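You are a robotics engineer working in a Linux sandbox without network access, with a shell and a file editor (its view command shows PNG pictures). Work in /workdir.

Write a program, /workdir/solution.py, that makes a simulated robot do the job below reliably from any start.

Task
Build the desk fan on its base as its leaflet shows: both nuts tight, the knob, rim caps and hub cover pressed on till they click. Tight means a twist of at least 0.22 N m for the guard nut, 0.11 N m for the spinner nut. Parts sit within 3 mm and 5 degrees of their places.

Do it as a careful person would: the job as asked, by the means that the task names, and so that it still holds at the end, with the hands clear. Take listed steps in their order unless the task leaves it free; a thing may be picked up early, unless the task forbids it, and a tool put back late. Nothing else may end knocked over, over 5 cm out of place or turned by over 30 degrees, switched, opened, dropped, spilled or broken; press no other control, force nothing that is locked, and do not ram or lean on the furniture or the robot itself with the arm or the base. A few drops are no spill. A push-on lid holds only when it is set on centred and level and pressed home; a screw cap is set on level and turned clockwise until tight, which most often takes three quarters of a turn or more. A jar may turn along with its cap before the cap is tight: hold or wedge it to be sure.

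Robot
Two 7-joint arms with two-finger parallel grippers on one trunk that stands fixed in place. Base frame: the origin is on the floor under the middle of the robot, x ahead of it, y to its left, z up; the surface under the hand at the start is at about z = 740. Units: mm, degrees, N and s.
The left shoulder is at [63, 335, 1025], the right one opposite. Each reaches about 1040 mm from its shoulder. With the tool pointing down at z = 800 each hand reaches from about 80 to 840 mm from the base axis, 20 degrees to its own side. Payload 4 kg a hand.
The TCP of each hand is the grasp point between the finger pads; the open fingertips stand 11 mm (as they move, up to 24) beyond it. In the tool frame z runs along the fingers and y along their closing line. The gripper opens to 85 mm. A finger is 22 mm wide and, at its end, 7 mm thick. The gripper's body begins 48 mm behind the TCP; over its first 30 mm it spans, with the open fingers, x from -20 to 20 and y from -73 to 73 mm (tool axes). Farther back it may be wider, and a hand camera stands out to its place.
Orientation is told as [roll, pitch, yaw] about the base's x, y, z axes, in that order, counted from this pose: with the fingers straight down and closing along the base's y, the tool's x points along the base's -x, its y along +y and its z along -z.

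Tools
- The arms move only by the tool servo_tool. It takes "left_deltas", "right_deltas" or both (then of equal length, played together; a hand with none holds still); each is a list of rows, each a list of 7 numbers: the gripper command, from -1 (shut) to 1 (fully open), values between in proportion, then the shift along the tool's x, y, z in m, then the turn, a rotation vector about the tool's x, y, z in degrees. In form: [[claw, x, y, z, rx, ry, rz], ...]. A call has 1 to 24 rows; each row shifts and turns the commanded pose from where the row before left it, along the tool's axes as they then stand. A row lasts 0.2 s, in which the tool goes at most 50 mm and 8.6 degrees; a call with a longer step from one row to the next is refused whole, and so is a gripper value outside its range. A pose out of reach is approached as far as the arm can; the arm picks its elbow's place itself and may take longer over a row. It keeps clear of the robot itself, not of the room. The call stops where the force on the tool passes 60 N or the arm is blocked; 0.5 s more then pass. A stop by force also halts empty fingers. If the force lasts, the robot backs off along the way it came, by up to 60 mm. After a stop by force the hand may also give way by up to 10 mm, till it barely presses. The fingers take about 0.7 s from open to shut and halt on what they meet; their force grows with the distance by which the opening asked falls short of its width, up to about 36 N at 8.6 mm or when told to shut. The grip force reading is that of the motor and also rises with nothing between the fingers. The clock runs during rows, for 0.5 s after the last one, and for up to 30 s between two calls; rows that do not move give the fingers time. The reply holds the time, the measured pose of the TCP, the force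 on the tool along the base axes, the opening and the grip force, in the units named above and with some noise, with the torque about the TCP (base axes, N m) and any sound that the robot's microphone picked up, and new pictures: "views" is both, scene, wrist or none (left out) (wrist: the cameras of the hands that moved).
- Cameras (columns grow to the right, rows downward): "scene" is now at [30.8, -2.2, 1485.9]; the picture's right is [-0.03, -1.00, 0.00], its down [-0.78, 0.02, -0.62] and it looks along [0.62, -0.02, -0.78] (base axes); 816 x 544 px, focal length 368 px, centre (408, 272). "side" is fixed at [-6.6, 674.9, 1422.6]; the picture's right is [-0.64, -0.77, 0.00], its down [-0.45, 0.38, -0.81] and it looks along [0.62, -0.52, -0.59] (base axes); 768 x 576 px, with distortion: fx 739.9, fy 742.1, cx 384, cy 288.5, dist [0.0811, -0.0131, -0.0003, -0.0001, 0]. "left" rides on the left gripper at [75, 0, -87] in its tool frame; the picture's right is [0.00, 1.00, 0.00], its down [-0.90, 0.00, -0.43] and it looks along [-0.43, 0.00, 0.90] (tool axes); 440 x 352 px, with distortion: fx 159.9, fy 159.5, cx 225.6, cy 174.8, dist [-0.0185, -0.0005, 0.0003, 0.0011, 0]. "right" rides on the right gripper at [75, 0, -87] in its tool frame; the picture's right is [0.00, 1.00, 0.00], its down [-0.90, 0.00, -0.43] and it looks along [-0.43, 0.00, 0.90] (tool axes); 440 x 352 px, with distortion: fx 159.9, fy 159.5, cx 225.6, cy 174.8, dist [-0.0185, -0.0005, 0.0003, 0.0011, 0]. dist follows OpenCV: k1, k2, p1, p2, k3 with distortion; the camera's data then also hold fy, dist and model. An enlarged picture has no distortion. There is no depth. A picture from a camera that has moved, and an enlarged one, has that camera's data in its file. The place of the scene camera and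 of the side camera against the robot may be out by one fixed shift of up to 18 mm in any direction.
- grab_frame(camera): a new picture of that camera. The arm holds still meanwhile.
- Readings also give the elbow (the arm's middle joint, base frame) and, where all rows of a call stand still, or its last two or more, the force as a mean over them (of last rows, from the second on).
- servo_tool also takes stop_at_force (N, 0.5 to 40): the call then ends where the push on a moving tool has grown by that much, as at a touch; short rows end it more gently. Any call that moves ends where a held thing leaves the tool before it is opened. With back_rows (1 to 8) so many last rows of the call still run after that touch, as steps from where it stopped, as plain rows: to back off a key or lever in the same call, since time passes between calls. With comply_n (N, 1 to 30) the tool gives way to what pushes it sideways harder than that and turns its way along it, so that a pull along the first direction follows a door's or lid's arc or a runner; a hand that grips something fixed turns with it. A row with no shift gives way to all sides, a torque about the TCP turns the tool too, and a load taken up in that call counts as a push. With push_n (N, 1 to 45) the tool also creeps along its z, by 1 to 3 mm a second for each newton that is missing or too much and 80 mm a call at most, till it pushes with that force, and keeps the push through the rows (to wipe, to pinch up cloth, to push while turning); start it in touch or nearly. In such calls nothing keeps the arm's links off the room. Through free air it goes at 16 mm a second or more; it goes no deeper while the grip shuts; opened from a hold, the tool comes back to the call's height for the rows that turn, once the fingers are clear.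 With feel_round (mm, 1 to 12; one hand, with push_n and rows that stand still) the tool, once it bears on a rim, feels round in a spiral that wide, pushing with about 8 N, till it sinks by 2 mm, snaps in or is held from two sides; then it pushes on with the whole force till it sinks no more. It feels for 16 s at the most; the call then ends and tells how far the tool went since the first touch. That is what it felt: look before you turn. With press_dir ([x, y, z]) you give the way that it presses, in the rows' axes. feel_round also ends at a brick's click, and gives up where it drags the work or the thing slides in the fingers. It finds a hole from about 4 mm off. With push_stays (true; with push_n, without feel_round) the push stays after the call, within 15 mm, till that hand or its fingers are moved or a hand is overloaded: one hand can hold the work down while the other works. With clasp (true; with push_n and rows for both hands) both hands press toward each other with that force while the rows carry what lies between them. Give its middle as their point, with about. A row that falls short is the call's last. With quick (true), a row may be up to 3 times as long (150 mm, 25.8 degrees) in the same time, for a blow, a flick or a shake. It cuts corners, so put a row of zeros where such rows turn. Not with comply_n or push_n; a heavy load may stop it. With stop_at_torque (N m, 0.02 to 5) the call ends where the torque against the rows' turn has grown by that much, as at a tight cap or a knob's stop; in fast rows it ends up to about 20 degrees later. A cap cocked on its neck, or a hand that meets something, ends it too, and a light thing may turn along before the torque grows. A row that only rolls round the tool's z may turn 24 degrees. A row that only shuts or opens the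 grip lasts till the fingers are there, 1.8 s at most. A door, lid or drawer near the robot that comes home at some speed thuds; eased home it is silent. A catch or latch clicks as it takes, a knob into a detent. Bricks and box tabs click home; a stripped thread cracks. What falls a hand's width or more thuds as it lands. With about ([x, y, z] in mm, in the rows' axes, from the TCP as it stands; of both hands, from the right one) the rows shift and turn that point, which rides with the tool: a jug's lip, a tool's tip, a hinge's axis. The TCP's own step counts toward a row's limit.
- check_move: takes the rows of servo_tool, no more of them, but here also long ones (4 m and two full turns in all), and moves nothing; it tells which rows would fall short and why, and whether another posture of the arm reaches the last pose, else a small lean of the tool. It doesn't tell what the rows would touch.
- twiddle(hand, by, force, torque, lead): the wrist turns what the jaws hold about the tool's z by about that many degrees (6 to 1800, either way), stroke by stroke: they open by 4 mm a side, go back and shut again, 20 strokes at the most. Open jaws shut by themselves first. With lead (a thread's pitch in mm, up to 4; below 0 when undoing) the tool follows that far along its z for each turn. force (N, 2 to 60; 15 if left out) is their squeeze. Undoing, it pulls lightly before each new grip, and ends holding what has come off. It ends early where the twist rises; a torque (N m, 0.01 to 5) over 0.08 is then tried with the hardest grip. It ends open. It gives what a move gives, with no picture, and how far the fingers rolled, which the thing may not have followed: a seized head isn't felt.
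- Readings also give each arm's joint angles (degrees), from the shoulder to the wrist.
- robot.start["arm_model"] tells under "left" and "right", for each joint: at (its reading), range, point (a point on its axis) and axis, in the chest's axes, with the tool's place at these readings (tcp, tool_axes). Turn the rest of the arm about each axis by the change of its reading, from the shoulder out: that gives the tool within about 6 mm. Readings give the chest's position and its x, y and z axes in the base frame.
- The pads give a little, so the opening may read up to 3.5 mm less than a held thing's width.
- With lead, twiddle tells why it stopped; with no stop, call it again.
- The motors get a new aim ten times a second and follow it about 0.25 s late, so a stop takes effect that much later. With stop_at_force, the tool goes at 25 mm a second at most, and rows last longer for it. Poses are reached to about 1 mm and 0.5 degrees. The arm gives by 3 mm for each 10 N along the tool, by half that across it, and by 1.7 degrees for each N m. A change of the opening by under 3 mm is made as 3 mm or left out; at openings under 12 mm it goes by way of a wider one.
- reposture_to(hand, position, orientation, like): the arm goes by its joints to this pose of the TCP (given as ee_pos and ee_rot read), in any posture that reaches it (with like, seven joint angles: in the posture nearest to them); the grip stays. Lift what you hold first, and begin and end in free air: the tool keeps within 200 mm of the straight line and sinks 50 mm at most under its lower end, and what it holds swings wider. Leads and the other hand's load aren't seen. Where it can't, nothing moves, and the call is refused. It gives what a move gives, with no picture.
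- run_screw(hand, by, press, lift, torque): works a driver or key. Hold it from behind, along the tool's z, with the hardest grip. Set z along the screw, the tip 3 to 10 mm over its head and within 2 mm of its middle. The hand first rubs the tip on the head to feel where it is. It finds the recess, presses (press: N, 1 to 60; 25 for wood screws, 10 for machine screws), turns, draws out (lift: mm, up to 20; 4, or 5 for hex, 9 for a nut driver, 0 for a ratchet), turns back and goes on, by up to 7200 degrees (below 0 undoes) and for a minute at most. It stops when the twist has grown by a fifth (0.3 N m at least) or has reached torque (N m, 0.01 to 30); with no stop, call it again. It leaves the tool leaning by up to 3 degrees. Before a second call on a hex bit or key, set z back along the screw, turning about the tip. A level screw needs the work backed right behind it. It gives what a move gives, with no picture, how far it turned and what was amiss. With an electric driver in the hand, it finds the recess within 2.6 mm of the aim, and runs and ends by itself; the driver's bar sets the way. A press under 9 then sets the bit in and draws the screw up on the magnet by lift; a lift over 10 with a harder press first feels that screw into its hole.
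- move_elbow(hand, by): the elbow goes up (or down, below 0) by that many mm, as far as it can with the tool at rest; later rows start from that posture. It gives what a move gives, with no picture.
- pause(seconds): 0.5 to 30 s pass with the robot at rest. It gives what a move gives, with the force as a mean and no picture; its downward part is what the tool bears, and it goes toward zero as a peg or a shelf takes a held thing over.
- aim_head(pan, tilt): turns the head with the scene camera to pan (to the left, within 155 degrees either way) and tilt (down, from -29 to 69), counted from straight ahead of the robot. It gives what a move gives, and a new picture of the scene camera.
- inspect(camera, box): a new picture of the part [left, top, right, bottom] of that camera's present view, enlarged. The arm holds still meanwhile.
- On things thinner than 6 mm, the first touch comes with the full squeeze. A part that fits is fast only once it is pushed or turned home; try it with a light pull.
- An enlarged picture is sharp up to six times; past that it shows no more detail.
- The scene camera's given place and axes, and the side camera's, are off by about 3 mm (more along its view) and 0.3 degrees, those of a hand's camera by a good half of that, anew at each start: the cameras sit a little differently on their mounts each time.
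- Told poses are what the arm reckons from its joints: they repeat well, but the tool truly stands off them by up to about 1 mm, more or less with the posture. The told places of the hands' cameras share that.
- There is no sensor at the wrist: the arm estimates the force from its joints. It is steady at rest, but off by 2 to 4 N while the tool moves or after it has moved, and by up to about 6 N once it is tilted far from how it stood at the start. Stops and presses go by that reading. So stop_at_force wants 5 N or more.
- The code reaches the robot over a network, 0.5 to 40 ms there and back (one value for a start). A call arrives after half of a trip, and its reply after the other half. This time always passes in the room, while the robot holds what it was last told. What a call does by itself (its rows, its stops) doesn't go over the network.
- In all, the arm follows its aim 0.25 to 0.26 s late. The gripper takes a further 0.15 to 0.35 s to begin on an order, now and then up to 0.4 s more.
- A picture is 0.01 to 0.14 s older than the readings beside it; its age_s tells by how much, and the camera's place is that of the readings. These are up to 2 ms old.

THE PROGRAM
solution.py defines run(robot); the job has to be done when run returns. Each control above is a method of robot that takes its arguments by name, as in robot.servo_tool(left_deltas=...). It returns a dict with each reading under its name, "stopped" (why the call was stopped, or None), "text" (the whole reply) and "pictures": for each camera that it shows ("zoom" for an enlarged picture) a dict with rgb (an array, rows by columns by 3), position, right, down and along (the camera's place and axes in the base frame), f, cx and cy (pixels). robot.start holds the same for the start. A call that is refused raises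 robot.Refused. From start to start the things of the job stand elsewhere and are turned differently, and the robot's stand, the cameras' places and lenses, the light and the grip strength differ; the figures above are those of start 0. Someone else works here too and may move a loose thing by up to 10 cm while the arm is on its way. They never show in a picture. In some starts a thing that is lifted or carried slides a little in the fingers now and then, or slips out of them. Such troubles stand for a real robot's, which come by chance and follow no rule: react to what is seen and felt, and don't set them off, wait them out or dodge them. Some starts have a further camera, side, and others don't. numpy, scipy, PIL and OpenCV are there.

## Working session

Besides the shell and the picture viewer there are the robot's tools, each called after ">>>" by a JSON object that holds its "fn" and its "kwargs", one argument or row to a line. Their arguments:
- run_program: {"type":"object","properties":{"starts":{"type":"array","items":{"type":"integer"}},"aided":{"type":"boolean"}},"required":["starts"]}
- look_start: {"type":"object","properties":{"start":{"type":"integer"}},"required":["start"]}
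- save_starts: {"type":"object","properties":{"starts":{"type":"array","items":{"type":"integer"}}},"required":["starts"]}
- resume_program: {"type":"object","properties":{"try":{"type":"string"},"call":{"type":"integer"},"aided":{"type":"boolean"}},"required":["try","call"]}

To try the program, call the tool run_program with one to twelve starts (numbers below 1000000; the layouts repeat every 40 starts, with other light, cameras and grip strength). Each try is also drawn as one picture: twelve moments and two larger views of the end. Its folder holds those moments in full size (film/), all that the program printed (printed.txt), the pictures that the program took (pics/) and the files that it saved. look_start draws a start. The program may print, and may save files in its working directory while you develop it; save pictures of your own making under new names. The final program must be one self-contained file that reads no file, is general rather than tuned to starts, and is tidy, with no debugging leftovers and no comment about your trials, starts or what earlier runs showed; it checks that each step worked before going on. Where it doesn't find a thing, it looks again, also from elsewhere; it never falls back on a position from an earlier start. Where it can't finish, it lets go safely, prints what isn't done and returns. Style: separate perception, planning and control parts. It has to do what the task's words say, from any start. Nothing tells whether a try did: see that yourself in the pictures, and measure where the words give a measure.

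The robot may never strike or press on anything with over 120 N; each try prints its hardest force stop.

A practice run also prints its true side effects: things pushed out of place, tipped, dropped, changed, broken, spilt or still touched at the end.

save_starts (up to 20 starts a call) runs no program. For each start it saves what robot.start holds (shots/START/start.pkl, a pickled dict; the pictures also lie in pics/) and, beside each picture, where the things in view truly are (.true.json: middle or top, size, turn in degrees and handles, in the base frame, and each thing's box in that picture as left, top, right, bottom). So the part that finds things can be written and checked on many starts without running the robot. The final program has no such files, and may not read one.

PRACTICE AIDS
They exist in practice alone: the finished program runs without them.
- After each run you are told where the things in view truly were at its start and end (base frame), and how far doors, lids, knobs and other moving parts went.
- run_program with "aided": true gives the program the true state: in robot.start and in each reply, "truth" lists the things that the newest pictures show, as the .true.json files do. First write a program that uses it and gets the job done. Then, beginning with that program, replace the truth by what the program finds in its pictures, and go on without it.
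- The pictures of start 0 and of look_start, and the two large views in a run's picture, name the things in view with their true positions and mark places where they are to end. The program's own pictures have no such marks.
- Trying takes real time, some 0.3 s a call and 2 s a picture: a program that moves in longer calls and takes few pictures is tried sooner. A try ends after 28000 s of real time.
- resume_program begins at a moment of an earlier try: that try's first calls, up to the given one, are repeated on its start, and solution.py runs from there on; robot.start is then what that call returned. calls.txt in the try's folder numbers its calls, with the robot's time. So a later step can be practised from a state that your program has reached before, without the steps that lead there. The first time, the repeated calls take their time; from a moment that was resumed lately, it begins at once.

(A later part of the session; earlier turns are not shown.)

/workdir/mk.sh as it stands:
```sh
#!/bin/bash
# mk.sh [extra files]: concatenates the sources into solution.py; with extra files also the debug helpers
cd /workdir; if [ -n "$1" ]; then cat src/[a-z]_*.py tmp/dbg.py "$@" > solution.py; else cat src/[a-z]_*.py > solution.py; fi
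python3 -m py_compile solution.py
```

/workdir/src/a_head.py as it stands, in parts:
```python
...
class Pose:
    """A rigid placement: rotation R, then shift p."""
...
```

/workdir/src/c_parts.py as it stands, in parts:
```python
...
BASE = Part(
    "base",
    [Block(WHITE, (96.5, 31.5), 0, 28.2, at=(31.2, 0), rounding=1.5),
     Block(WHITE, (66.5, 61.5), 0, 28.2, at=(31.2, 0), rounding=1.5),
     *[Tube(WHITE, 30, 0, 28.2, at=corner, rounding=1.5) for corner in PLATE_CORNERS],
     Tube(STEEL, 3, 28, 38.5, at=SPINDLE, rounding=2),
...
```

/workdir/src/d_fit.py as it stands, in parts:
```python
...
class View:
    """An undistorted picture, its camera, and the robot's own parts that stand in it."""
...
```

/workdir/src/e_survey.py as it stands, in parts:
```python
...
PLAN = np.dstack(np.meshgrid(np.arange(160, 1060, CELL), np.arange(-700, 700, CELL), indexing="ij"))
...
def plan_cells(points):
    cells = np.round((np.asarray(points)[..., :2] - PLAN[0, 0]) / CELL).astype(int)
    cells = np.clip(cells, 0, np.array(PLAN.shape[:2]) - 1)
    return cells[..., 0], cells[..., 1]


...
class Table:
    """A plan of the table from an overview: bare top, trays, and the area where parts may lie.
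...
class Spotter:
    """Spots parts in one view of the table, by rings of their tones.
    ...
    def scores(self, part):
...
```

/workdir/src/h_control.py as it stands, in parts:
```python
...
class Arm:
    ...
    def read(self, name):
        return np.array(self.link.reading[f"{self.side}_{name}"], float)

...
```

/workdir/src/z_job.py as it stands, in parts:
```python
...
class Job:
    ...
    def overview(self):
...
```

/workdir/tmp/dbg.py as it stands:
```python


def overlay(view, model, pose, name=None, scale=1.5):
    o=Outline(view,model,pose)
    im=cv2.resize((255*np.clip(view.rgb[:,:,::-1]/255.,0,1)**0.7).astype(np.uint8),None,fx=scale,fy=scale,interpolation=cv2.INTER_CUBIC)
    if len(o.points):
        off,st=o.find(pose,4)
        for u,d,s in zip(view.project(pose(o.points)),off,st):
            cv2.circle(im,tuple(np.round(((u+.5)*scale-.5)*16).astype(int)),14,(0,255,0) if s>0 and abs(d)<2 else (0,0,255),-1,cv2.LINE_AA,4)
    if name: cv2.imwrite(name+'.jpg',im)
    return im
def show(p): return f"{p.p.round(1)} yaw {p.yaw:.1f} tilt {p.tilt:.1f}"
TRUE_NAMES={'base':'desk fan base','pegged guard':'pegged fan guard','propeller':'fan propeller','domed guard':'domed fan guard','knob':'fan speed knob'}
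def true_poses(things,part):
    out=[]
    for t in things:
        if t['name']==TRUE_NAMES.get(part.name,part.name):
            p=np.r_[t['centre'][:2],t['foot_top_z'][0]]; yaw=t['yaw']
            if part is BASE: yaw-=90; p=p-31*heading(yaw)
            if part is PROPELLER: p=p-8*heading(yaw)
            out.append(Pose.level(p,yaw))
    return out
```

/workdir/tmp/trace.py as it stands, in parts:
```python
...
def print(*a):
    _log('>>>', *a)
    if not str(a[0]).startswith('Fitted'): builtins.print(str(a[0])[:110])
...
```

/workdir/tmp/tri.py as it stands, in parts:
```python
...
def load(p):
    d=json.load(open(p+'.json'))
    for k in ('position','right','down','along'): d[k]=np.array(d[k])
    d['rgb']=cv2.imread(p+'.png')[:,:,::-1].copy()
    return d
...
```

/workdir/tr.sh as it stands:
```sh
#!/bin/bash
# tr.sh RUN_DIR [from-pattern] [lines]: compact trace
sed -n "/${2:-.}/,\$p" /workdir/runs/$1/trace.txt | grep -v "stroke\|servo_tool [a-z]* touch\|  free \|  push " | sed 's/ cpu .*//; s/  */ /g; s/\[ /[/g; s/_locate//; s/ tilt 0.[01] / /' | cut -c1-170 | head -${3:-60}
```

>>> {"fn": "run_program", "kwargs": {
  "starts": [54,66,71,72,73,74,77,78,79,89],
  "aided": true
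}}

```text
start 54: the program ran to its end; ended at 933 s after 444 calls; force stops 0; side effects: none; picture: runs/040_start54/film.png
truly, at the start (base frame, mm): desk fan base middle [630.0, 20.0, 818.0], turned -77.0 degrees; pegged fan guard middle [641.0, 235.0, 770.0], turned -90.0 degrees; fan propeller middle [536.0, -199.0, 757.0], turned -83.0 degrees; domed fan guard middle [652.0, -335.0, 767.0], turned -83.0 degrees; guard nut middle [696.0, 375.0, 750.0], turned -90.0 degrees; spinner nut middle [626.0, 375.0, 751.0], turned -90.0 degrees; rim cap middle [509.0, 320.0, 751.0], turned -90.0 degrees; rim cap middle [509.0, 270.0, 751.0], turned -90.0 degrees; rim cap middle [509.0, 220.0, 751.0], turned -90.0 degrees; rim cap middle [509.0, 170.0, 751.0], turned -90.0 degrees; hub cover middle [464.0, -314.0, 753.0], turned 7.0 degrees; fan speed knob middle [526.0, 475.0, 748.0], turned -107.0 degrees; fan nuts tray middle [611.0, 275.0, 745.0], turned -90.0 degrees; fan blade tray middle [601.0, -269.0, 745.0], turned -83.0 degrees; desk fan leaflet middle [875.0, -280.0, 873.0], turned -90.0 degrees
truly, at the end (base frame, mm): desk fan base middle [418.0, -20.0, 818.0], turned -77.0 degrees; pegged fan guard middle [448.0, -13.0, 866.0], turned -76.0 degrees; fan propeller middle [452.0, -19.0, 874.0], turned -57.0 degrees; domed fan guard middle [449.0, -13.0, 899.0], turned 14.0 degrees; guard nut middle [448.0, -13.0, 851.0], turned -135.0 degrees; spinner nut middle [448.0, -13.0, 895.0], turned -141.0 degrees; rim cap middle [371.0, 34.0, 890.0], turned -128.0 degrees; rim cap middle [495.0, 64.0, 890.0], turned 154.0 degrees; rim cap middle [525.0, -60.0, 890.0], turned -96.0 degrees; rim cap middle [401.0, -90.0, 890.0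], turned 159.0 degrees; hub cover middle [449.0, -13.0, 919.0], turned 98.0 degrees; fan speed knob middle [346.0, -36.0, 776.0], turned -154.0 degrees; stock card middle [90.0, -617.0, 851.0], turned -176.0 degrees
Trouble: the fingers did not get the spinner nut.

start 66: the program ran to its end; ended at 850 s after 414 calls; force stops 0; side effects: none; picture: runs/040_start66/film.png
truly, at the start (base frame, mm): desk fan base middle [625.0, 24.0, 818.0], turned -94.0 degrees; pegged fan guard middle [682.0, 223.0, 770.0], turned -89.0 degrees; fan propeller middle [603.0, -187.0, 757.0], turned -92.0 degrees; domed fan guard middle [696.0, -339.0, 767.0], turned -92.0 degrees; guard nut middle [735.0, 364.0, 750.0], turned -89.0 degrees; spinner nut middle [665.0, 363.0, 751.0], turned -89.0 degrees; rim cap middle [549.0, 306.0, 751.0], turned -89.0 degrees; rim cap middle [550.0, 256.0, 751.0], turned -89.0 degrees; rim cap middle [551.0, 206.0, 751.0], turned -89.0 degrees; rim cap middle [552.0, 156.0, 751.0], turned -89.0 degrees; hub cover middle [561.0, -390.0, 752.0], turned -27.0 degrees; fan speed knob middle [552.0, 472.0, 748.0], turned 19.0 degrees; fan blade tray middle [655.0, -266.0, 745.0], turned -92.0 degrees; fan nuts tray middle [652.0, 263.0, 745.0], turned -89.0 degrees
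truly, at the end (base frame, mm): desk fan base middle [436.0, -17.0, 818.0], turned -94.0 degrees; pegged fan guard middle [467.0, -19.0, 866.0], turned -94.0 degrees; fan propeller middle [470.0, -26.0, 874.0], turned -70.0 degrees; domed fan guard middle [467.0, -19.0, 899.0], turned -94.0 degrees; guard nut middle [467.0, -19.0, 851.0], turned -126.0 degrees; spinner nut middle [467.0, -19.0, 895.0], turned -115.0 degrees; rim cap middle [408.0, 49.0, 890.0], turned -129.0 degrees; rim cap middle [535.0, 40.0, 890.0], turned -36.0 degrees; rim cap middle [527.0, -87.0, 890.0], turned -126.0 degrees; rim cap middle [399.0, -78.0, 890.0], turned 53.0 degrees; hub cover middle [467.0, -19.0, 919.0], turned 73.0 degrees; fan speed knob middle [363.0, -12.0, 776.0], turned -44.0 degrees; stock card middle [140.0, -617.0, 851.0], turned -176.0 degrees
Trouble: the fingers did not get the rim cap.

start 71: the program ran to its end; ended at 821 s after 401 calls; force stops 0; side effects: none; picture: runs/040_start71/film.png
truly, at the start (base frame, mm): desk fan base middle [672.0, -42.0, 818.0], turned -86.0 degrees; pegged fan guard middle [666.0, 175.0, 770.0], turned -95.0 degrees; fan propeller middle [613.0, -226.0, 757.0], turned -90.0 degrees; domed fan guard middle [711.0, -375.0, 767.0], turned -90.0 degrees; guard nut middle [732.0, 310.0, 750.0], turned -95.0 degrees; spinner nut middle [663.0, 315.0, 751.0], turned -95.0 degrees; rim cap middle [541.0, 270.0, 751.0], turned -95.0 degrees; rim cap middle [537.0, 220.0, 751.0], turned -95.0 degrees; rim cap middle [533.0, 170.0, 751.0], turned -95.0 degrees; rim cap middle [529.0, 121.0, 751.0], turned -95.0 degrees; hub cover middle [780.0, -254.0, 752.0], turned -74.0 degrees; fan speed knob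 middle [607.0, 449.0, 748.0], turned 52.0 degrees; fan blade tray middle [668.0, -303.0, 745.0], turned -90.0 degrees; fan nuts tray middle [639.0, 217.0, 745.0], turned -95.0 degrees
truly, at the end (base frame, mm): desk fan base middle [440.0, -72.0, 818.0], turned -86.0 degrees; pegged fan guard middle [471.0, -70.0, 866.0], turned -86.0 degrees; fan propeller middle [473.0, -77.0, 874.0], turned -72.0 degrees; domed fan guard middle [471.0, -70.0, 899.0], turned -86.0 degrees; guard nut middle [471.0, -70.0, 851.0], turned -145.0 degrees; spinner nut middle [471.0, -70.0, 895.0], turned -134.0 degrees; rim cap middle [403.0, -11.0, 890.0], turned -131.0 degrees; rim cap middle [530.0, -1.0, 890.0], turned -36.0 degrees; rim cap middle [540.0, -128.0, 890.0], turned -117.0 degrees; rim cap middle [413.0, -138.0, 890.0], turned 150.0 degrees; hub cover middle [471.0, -70.0, 919.0], turned 141.0 degrees; fan speed knob middle [366.0, -77.0, 776.0], turned 0.0 degrees; stock card middle [140.0, -667.0, 851.0], turned -176.0 degrees

start 72: the program ran to its end; ended at 837 s after 395 calls; force stops 0; side effects: none; picture: runs/040_start72/film.png
truly, at the start (base frame, mm): desk fan base middle [634.0, 66.0, 818.0], turned 95.0 degrees; pegged fan guard middle [611.0, 280.0, 770.0], turned -89.0 degrees; fan propeller middle [550.0, -170.0, 757.0], turned -92.0 degrees; domed fan guard middle [643.0, -322.0, 767.0], turned -92.0 degrees; guard nut middle [663.0, 421.0, 750.0], turned -89.0 degrees; spinner nut middle [593.0, 419.0, 751.0], turned -89.0 degrees; rim cap middle [477.0, 362.0, 751.0], turned -89.0 degrees; rim cap middle [478.0, 312.0, 751.0], turned -89.0 degrees; rim cap middle [480.0, 262.0, 751.0], turned -89.0 degrees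; rim cap middle [481.0, 212.0, 751.0], turned -89.0 degrees; hub cover middle [493.0, -371.0, 752.0], turned 162.0 degrees; fan speed knob middle [499.0, 418.0, 752.0], turned 128.0 degrees; fan nuts tray middle [580.0, 319.0, 745.0], turned -89.0 degrees; fan blade tray middle [602.0, -249.0, 745.0], turned -92.0 degrees
truly, at the end (base frame, mm): desk fan base middle [544.0, 25.0, 818.0], turned 94.0 degrees; pegged fan guard middle [513.0, 23.0, 866.0], turned -86.0 degrees; fan propeller middle [514.0, 15.0, 874.0], turned -80.0 degrees; domed fan guard middle [512.0, 22.0, 899.0], turned -86.0 degrees; guard nut middle [513.0, 23.0, 851.0], turned -137.0 degrees; spinner nut middle [513.0, 23.0, 895.0], turned -138.0 degrees; rim cap middle [581.0, -36.0, 890.0], turned -125.0 degrees; rim cap middle [454.0, -46.0, 890.0], turned 143.0 degrees; rim cap middle [445.0, 81.0, 890.0], turned -126.0 degrees; rim cap middle [571.0, 91.0, 890.0], turned -25.0 degrees; hub cover middle [512.0, 22.0, 919.0], turned -164.0 degrees; fan speed knob middle [618.0, 31.0, 776.0], turned 91.0 degrees; stock card middle [90.0, -567.0, 851.0], turned -176.0 degrees; fan nuts tray middle [580.0, 319.0, 745.0], turned -89.0 degrees

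start 73: the program ran to its end; ended at 806 s after 396 calls; force stops 0; side effects: none; picture: runs/040_start73/film.png
truly, at the start (base frame, mm): desk fan base middle [683.0, -25.0, 818.0], turned -90.0 degrees; pegged fan guard middle [729.0, 174.0, 770.0], turned -92.0 degrees; fan propeller middle [642.0, -221.0, 757.0], turned -87.0 degrees; domed fan guard middle [748.0, -365.0, 767.0], turned -87.0 degrees; guard nut middle [789.0, 312.0, 750.0], turned -92.0 degrees; spinner nut middle [719.0, 314.0, 751.0], turned -92.0 degrees; rim cap middle [600.0, 264.0, 751.0], turned -92.0 degrees; rim cap middle [598.0, 214.0, 751.0], turned -92.0 degrees; rim cap middle [596.0, 164.0, 751.0], turned -92.0 degrees; rim cap middle [594.0, 114.0, 751.0], turned -92.0 degrees; hub cover middle [808.0, -240.0, 752.0], turned 171.0 degrees; fan speed knob middle [597.0, 437.0, 748.0], turned -123.0 degrees; fan blade tray middle [701.0, -295.0, 745.0], turned -87.0 degrees; fan nuts tray middle [700.0, 215.0, 745.0], turned -92.0 degrees
truly, at the end (base frame, mm): desk fan base middle [456.0, -41.0, 818.0], turned -91.0 degrees; pegged fan guard middle [487.0, -42.0, 866.0], turned -91.0 degrees; fan propeller middle [489.0, -49.0, 874.0], turned -68.0 degrees; domed fan guard middle [487.0, -43.0, 899.0], turned -91.0 degrees; guard nut middle [487.0, -42.0, 851.0], turned -144.0 degrees; spinner nut middle [487.0, -42.0, 895.0], turned -137.0 degrees; rim cap middle [424.0, 22.0, 890.0], turned -122.0 degrees; rim cap middle [551.0, 21.0, 890.0], turned -44.0 degrees; rim cap middle [550.0, -106.0, 890.0], turned -122.0 degrees; rim cap middle [423.0, -105.0, 890.0], turned 158.0 degrees; hub cover middle [487.0, -43.0, 919.0], turned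 51.0 degrees; fan speed knob middle [382.0, -41.0, 776.0], turned -180.0 degrees; stock card middle [190.0, -667.0, 851.0], turned -176.0 degrees

start 74: the program ran to its end; ended at 830 s after 413 calls; force stops 0; side effects: none; picture: runs/040_start74/film.png
truly, at the start (base frame, mm): desk fan base middle [578.0, 26.0, 818.0], turned -84.0 degrees; pegged fan guard middle [691.0, 235.0, 770.0], turned -90.0 degrees; fan propeller middle [582.0, -199.0, 757.0], turned -82.0 degrees; domed fan guard middle [699.0, -334.0, 767.0], turned -82.0 degrees; guard nut middle [746.0, 375.0, 750.0], turned -90.0 degrees; spinner nut middle [676.0, 375.0, 751.0], turned -90.0 degrees; rim cap middle [559.0, 320.0, 751.0], turned -90.0 degrees; rim cap middle [559.0, 270.0, 751.0], turned -90.0 degrees; rim cap middle [559.0, 220.0, 751.0], turned -90.0 degrees; rim cap middle [559.0, 170.0, 751.0], turned -90.0 degrees; hub cover middle [555.0, -352.0, 752.0], turned 27.0 degrees; fan speed knob middle [451.0, 386.0, 748.0], turned -169.0 degrees; fan nuts tray middle [661.0, 275.0, 745.0], turned -90.0 degrees; fan blade tray middle [647.0, -268.0, 745.0], turned -82.0 degrees
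truly, at the end (base frame, mm): desk fan base middle [468.0, -13.0, 818.0], turned -84.0 degrees; pegged fan guard middle [499.0, -10.0, 866.0], turned -84.0 degrees; fan propeller middle [502.0, -18.0, 874.0], turned -66.0 degrees; domed fan guard middle [499.0, -10.0, 899.0], turned -84.0 degrees; guard nut middle [499.0, -10.0, 851.0], turned -130.0 degrees; spinner nut middle [499.0, -10.0, 895.0], turned -132.0 degrees; rim cap middle [429.0, 46.0, 890.0], turned -137.0 degrees; rim cap middle [555.0, 60.0, 890.0], turned -29.0 degrees; rim cap middle [569.0, -66.0, 890.0], turned -118.0 degrees; rim cap middle [443.0, -81.0, 890.0], turned 161.0 degrees; hub cover middle [499.0, -10.0, 919.0], turned 69.0 degrees; fan speed knob middle [394.0, -21.0, 776.0], turned 138.0 degrees; stock card middle [140.0, -617.0, 851.0], turned -176.0 degrees
Trouble: the pegged guard is not where it was.

start 77: the program ran to its end; ended at 832 s after 404 calls; force stops 0; side effects: none; picture: runs/040_start77/film.png
truly, at the start (base frame, mm): desk fan base middle [653.0, -17.0, 818.0], turned -84.0 degrees; pegged fan guard middle [691.0, 185.0, 770.0], turned -90.0 degrees; fan propeller middle [596.0, -221.0, 757.0], turned -94.0 degrees; domed fan guard middle [682.0, -377.0, 767.0], turned -94.0 degrees; guard nut middle [746.0, 325.0, 750.0], turned -90.0 degrees; spinner nut middle [676.0, 325.0, 751.0], turned -90.0 degrees; rim cap middle [559.0, 270.0, 751.0], turned -90.0 degrees; rim cap middle [559.0, 220.0, 751.0], turned -90.0 degrees; rim cap middle [559.0, 170.0, 751.0], turned -90.0 degrees; rim cap middle [559.0, 120.0, 751.0], turned -90.0 degrees; hub cover middle [557.0, -386.0, 752.0], turned 0.0 degrees; fan speed knob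 middle [387.0, 267.0, 748.0], turned -172.0 degrees; fan nuts tray middle [661.0, 225.0, 745.0], turned -90.0 degrees; fan blade tray middle [645.0, -302.0, 745.0], turned -94.0 degrees
truly, at the end (base frame, mm): desk fan base middle [448.0, -56.0, 818.0], turned -84.0 degrees; pegged fan guard middle [479.0, -53.0, 866.0], turned -85.0 degrees; fan propeller middle [482.0, -60.0, 874.0], turned -69.0 degrees; domed fan guard middle [479.0, -53.0, 899.0], turned -85.0 degrees; guard nut middle [479.0, -53.0, 851.0], turned -129.0 degrees; spinner nut middle [479.0, -53.0, 895.0], turned -129.0 degrees; rim cap middle [409.0, 4.0, 890.0], turned -111.0 degrees; rim cap middle [536.0, 16.0, 890.0], turned -35.0 degrees; rim cap middle [548.0, -111.0, 890.0], turned -111.0 degrees; rim cap middle [422.0, -123.0, 890.0], turned 162.0 degrees; hub cover middle [479.0, -53.0, 919.0], turned 45.0 degrees; fan speed knob middle [375.0, -63.0, 776.0], turned 158.0 degrees; stock card middle [140.0, -667.0, 851.0], turned -176.0 degrees

start 78: the program ran to its end; ended at 836 s after 420 calls; force stops 0; side effects: none; picture: runs/040_start78/film.png
truly, at the start (base frame, mm): desk fan base middle [624.0, -31.0, 818.0], turned -103.0 degrees; pegged fan guard middle [641.0, 185.0, 770.0], turned -90.0 degrees; fan propeller middle [549.0, -235.0, 757.0], turned -89.0 degrees; domed fan guard middle [650.0, -392.0, 767.0], turned 1.0 degrees; guard nut middle [696.0, 325.0, 750.0], turned -90.0 degrees; spinner nut middle [626.0, 325.0, 751.0], turned -90.0 degrees; rim cap middle [509.0, 270.0, 751.0], turned -90.0 degrees; rim cap middle [509.0, 220.0, 751.0], turned -90.0 degrees; rim cap middle [509.0, 170.0, 751.0], turned -90.0 degrees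; rim cap middle [509.0, 120.0, 751.0], turned -90.0 degrees; hub cover middle [515.0, -346.0, 752.0], turned -15.0 degrees; fan speed knob middle [505.0, 414.0, 748.0], turned -111.0 degrees; fan nuts tray middle [611.0, 225.0, 745.0], turned -90.0 degrees; fan blade tray middle [606.0, -311.0, 745.0], turned -89.0 degrees
truly, at the end (base frame, mm): desk fan base middle [404.0, -49.0, 818.0], turned -103.0 degrees; pegged fan guard middle [434.0, -56.0, 866.0], turned -103.0 degrees; fan propeller middle [437.0, -63.0, 874.0], turned -66.0 degrees; domed fan guard middle [434.0, -56.0, 899.0], turned 77.0 degrees; guard nut middle [434.0, -56.0, 851.0], turned -125.0 degrees; spinner nut middle [434.0, -56.0, 895.0], turned -141.0 degrees; rim cap middle [386.0, 20.0, 890.0], turned -138.0 degrees; rim cap middle [510.0, -8.0, 890.0], turned 137.0 degrees; rim cap middle [482.0, -132.0, 890.0], turned -131.0 degrees; rim cap middle [358.0, -104.0, 890.0], turned -18.0 degrees; hub cover middle [434.0, -56.0, 919.0], turned 19.0 degrees; fan speed knob middle [331.0, -32.0, 776.0], turned -162.0 degrees; stock card middle [90.0, -667.0, 851.0], turned -176.0 degrees; fan blade tray middle [606.0, -311.0, 745.0], turned -89.0 degrees
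Trouble: the base is not in sight.
Trouble: the base is not in sight.
Trouble: the base is not in sight.
Trouble: the base is not in sight.
Trouble: the base is not in sight.

start 79: the program ran to its end; ended at 831 s after 393 calls; force stops 0; side effects: none; picture: runs/040_start79/film.png
truly, at the start (base frame, mm): desk fan base middle [603.0, -101.0, 818.0], turned -93.0 degrees; pegged fan guard middle [608.0, 140.0, 770.0], turned -94.0 degrees; fan propeller middle [546.0, -301.0, 757.0], turned -93.0 degrees; domed fan guard middle [636.0, -456.0, 767.0], turned -93.0 degrees; guard nut middle [673.0, 276.0, 750.0], turned -94.0 degrees; spinner nut middle [603.0, 281.0, 751.0], turned -94.0 degrees; rim cap middle [483.0, 234.0, 751.0], turned -94.0 degrees; rim cap middle [479.0, 185.0, 751.0], turned -94.0 degrees; rim cap middle [476.0, 135.0, 751.0], turned -94.0 degrees; rim cap middle [472.0, 85.0, 751.0], turned -94.0 degrees; hub cover middle [712.0, -265.0, 752.0], turned 163.0 degrees; fan speed knob middle [515.0, 314.0, 752.0], turned -59.0 degrees; fan nuts tray middle [581.0, 182.0, 745.0], turned -94.0 degrees; fan blade tray middle [597.0, -381.0, 745.0], turned -93.0 degrees; teal t-shirt middle [864.0, 43.0, 788.0], its own corners (two of the hem, then the upper outer ends) [[770.0, 34.0, 749.0], [874.0, 62.0, 746.0], [783.0, -86.0, 756.0], [795.0, 102.0, 745.0]], the middle of its top edge [974.0, 10.0, 749.0], 12% lying open
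truly, at the end (base frame, mm): desk fan base middle [405.0, -100.0, 818.0], turned -93.0 degrees; pegged fan guard middle [435.0, -101.0, 866.0], turned -92.0 degrees; fan propeller middle [438.0, -109.0, 874.0], turned -75.0 degrees; domed fan guard middle [435.0, -101.0, 899.0], turned -92.0 degrees; guard nut middle [436.0, -101.0, 851.0], turned -91.0 degrees; spinner nut middle [436.0, -101.0, 895.0], turned -131.0 degrees; rim cap middle [374.0, -35.0, 890.0], turned -139.0 degrees; rim cap middle [501.0, -40.0, 890.0], turned -43.0 degrees; rim cap middle [497.0, -167.0, 890.0], turned -101.0 degrees; rim cap middle [369.0, -162.0, 890.0], turned 166.0 degrees; hub cover middle [435.0, -101.0, 919.0], turned 38.0 degrees; fan speed knob middle [331.0, -96.0, 776.0], turned 174.0 degrees; fan blade tray middle [597.0, -381.0, 745.0], turned -93.0 degrees

start 89: the program ran to its end; ended at 800 s after 393 calls; force stops 0; side effects: none; picture: runs/040_start89/film.png
truly, at the start (base frame, mm): desk fan base middle [741.0, -37.0, 818.0], turned -92.0 degrees; pegged fan guard middle [732.0, 187.0, 770.0], turned -91.0 degrees; fan propeller middle [647.0, -220.0, 757.0], turned -94.0 degrees; domed fan guard middle [735.0, -375.0, 767.0], turned -94.0 degrees; guard nut middle [789.0, 326.0, 750.0], turned -91.0 degrees; spinner nut middle [719.0, 327.0, 751.0], turned -91.0 degrees; rim cap middle [601.0, 274.0, 751.0], turned -91.0 degrees; rim cap middle [600.0, 224.0, 751.0], turned -91.0 degrees; rim cap middle [600.0, 174.0, 751.0], turned -91.0 degrees; rim cap middle [599.0, 124.0, 751.0], turned -91.0 degrees; hub cover middle [601.0, -343.0, 752.0], turned -120.0 degrees; fan speed knob middle [557.0, 446.0, 748.0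], turned 80.0 degrees; fan blade tray middle [697.0, -301.0, 745.0], turned -94.0 degrees
truly, at the end (base frame, mm): desk fan base middle [467.0, -36.0, 818.0], turned -90.0 degrees; pegged fan guard middle [498.0, -36.0, 866.0], turned -90.0 degrees; fan propeller middle [500.0, -43.0, 874.0], turned -72.0 degrees; domed fan guard middle [498.0, -37.0, 899.0], turned -90.0 degrees; guard nut middle [498.0, -36.0, 851.0], turned -140.0 degrees; spinner nut middle [498.0, -36.0, 895.0], turned -137.0 degrees; rim cap middle [435.0, 28.0, 890.0], turned -134.0 degrees; rim cap middle [562.0, 27.0, 890.0], turned -32.0 degrees; rim cap middle [562.0, -100.0, 890.0], turned -128.0 degrees; rim cap middle [434.0, -100.0, 890.0], turned 163.0 degrees; hub cover middle [498.0, -37.0, 919.0], turned -81.0 degrees; fan speed knob middle [393.0, -35.0, 776.0], turned 20.0 degrees; stock card middle [190.0, -667.0, 851.0], turned -176.0 degrees
```

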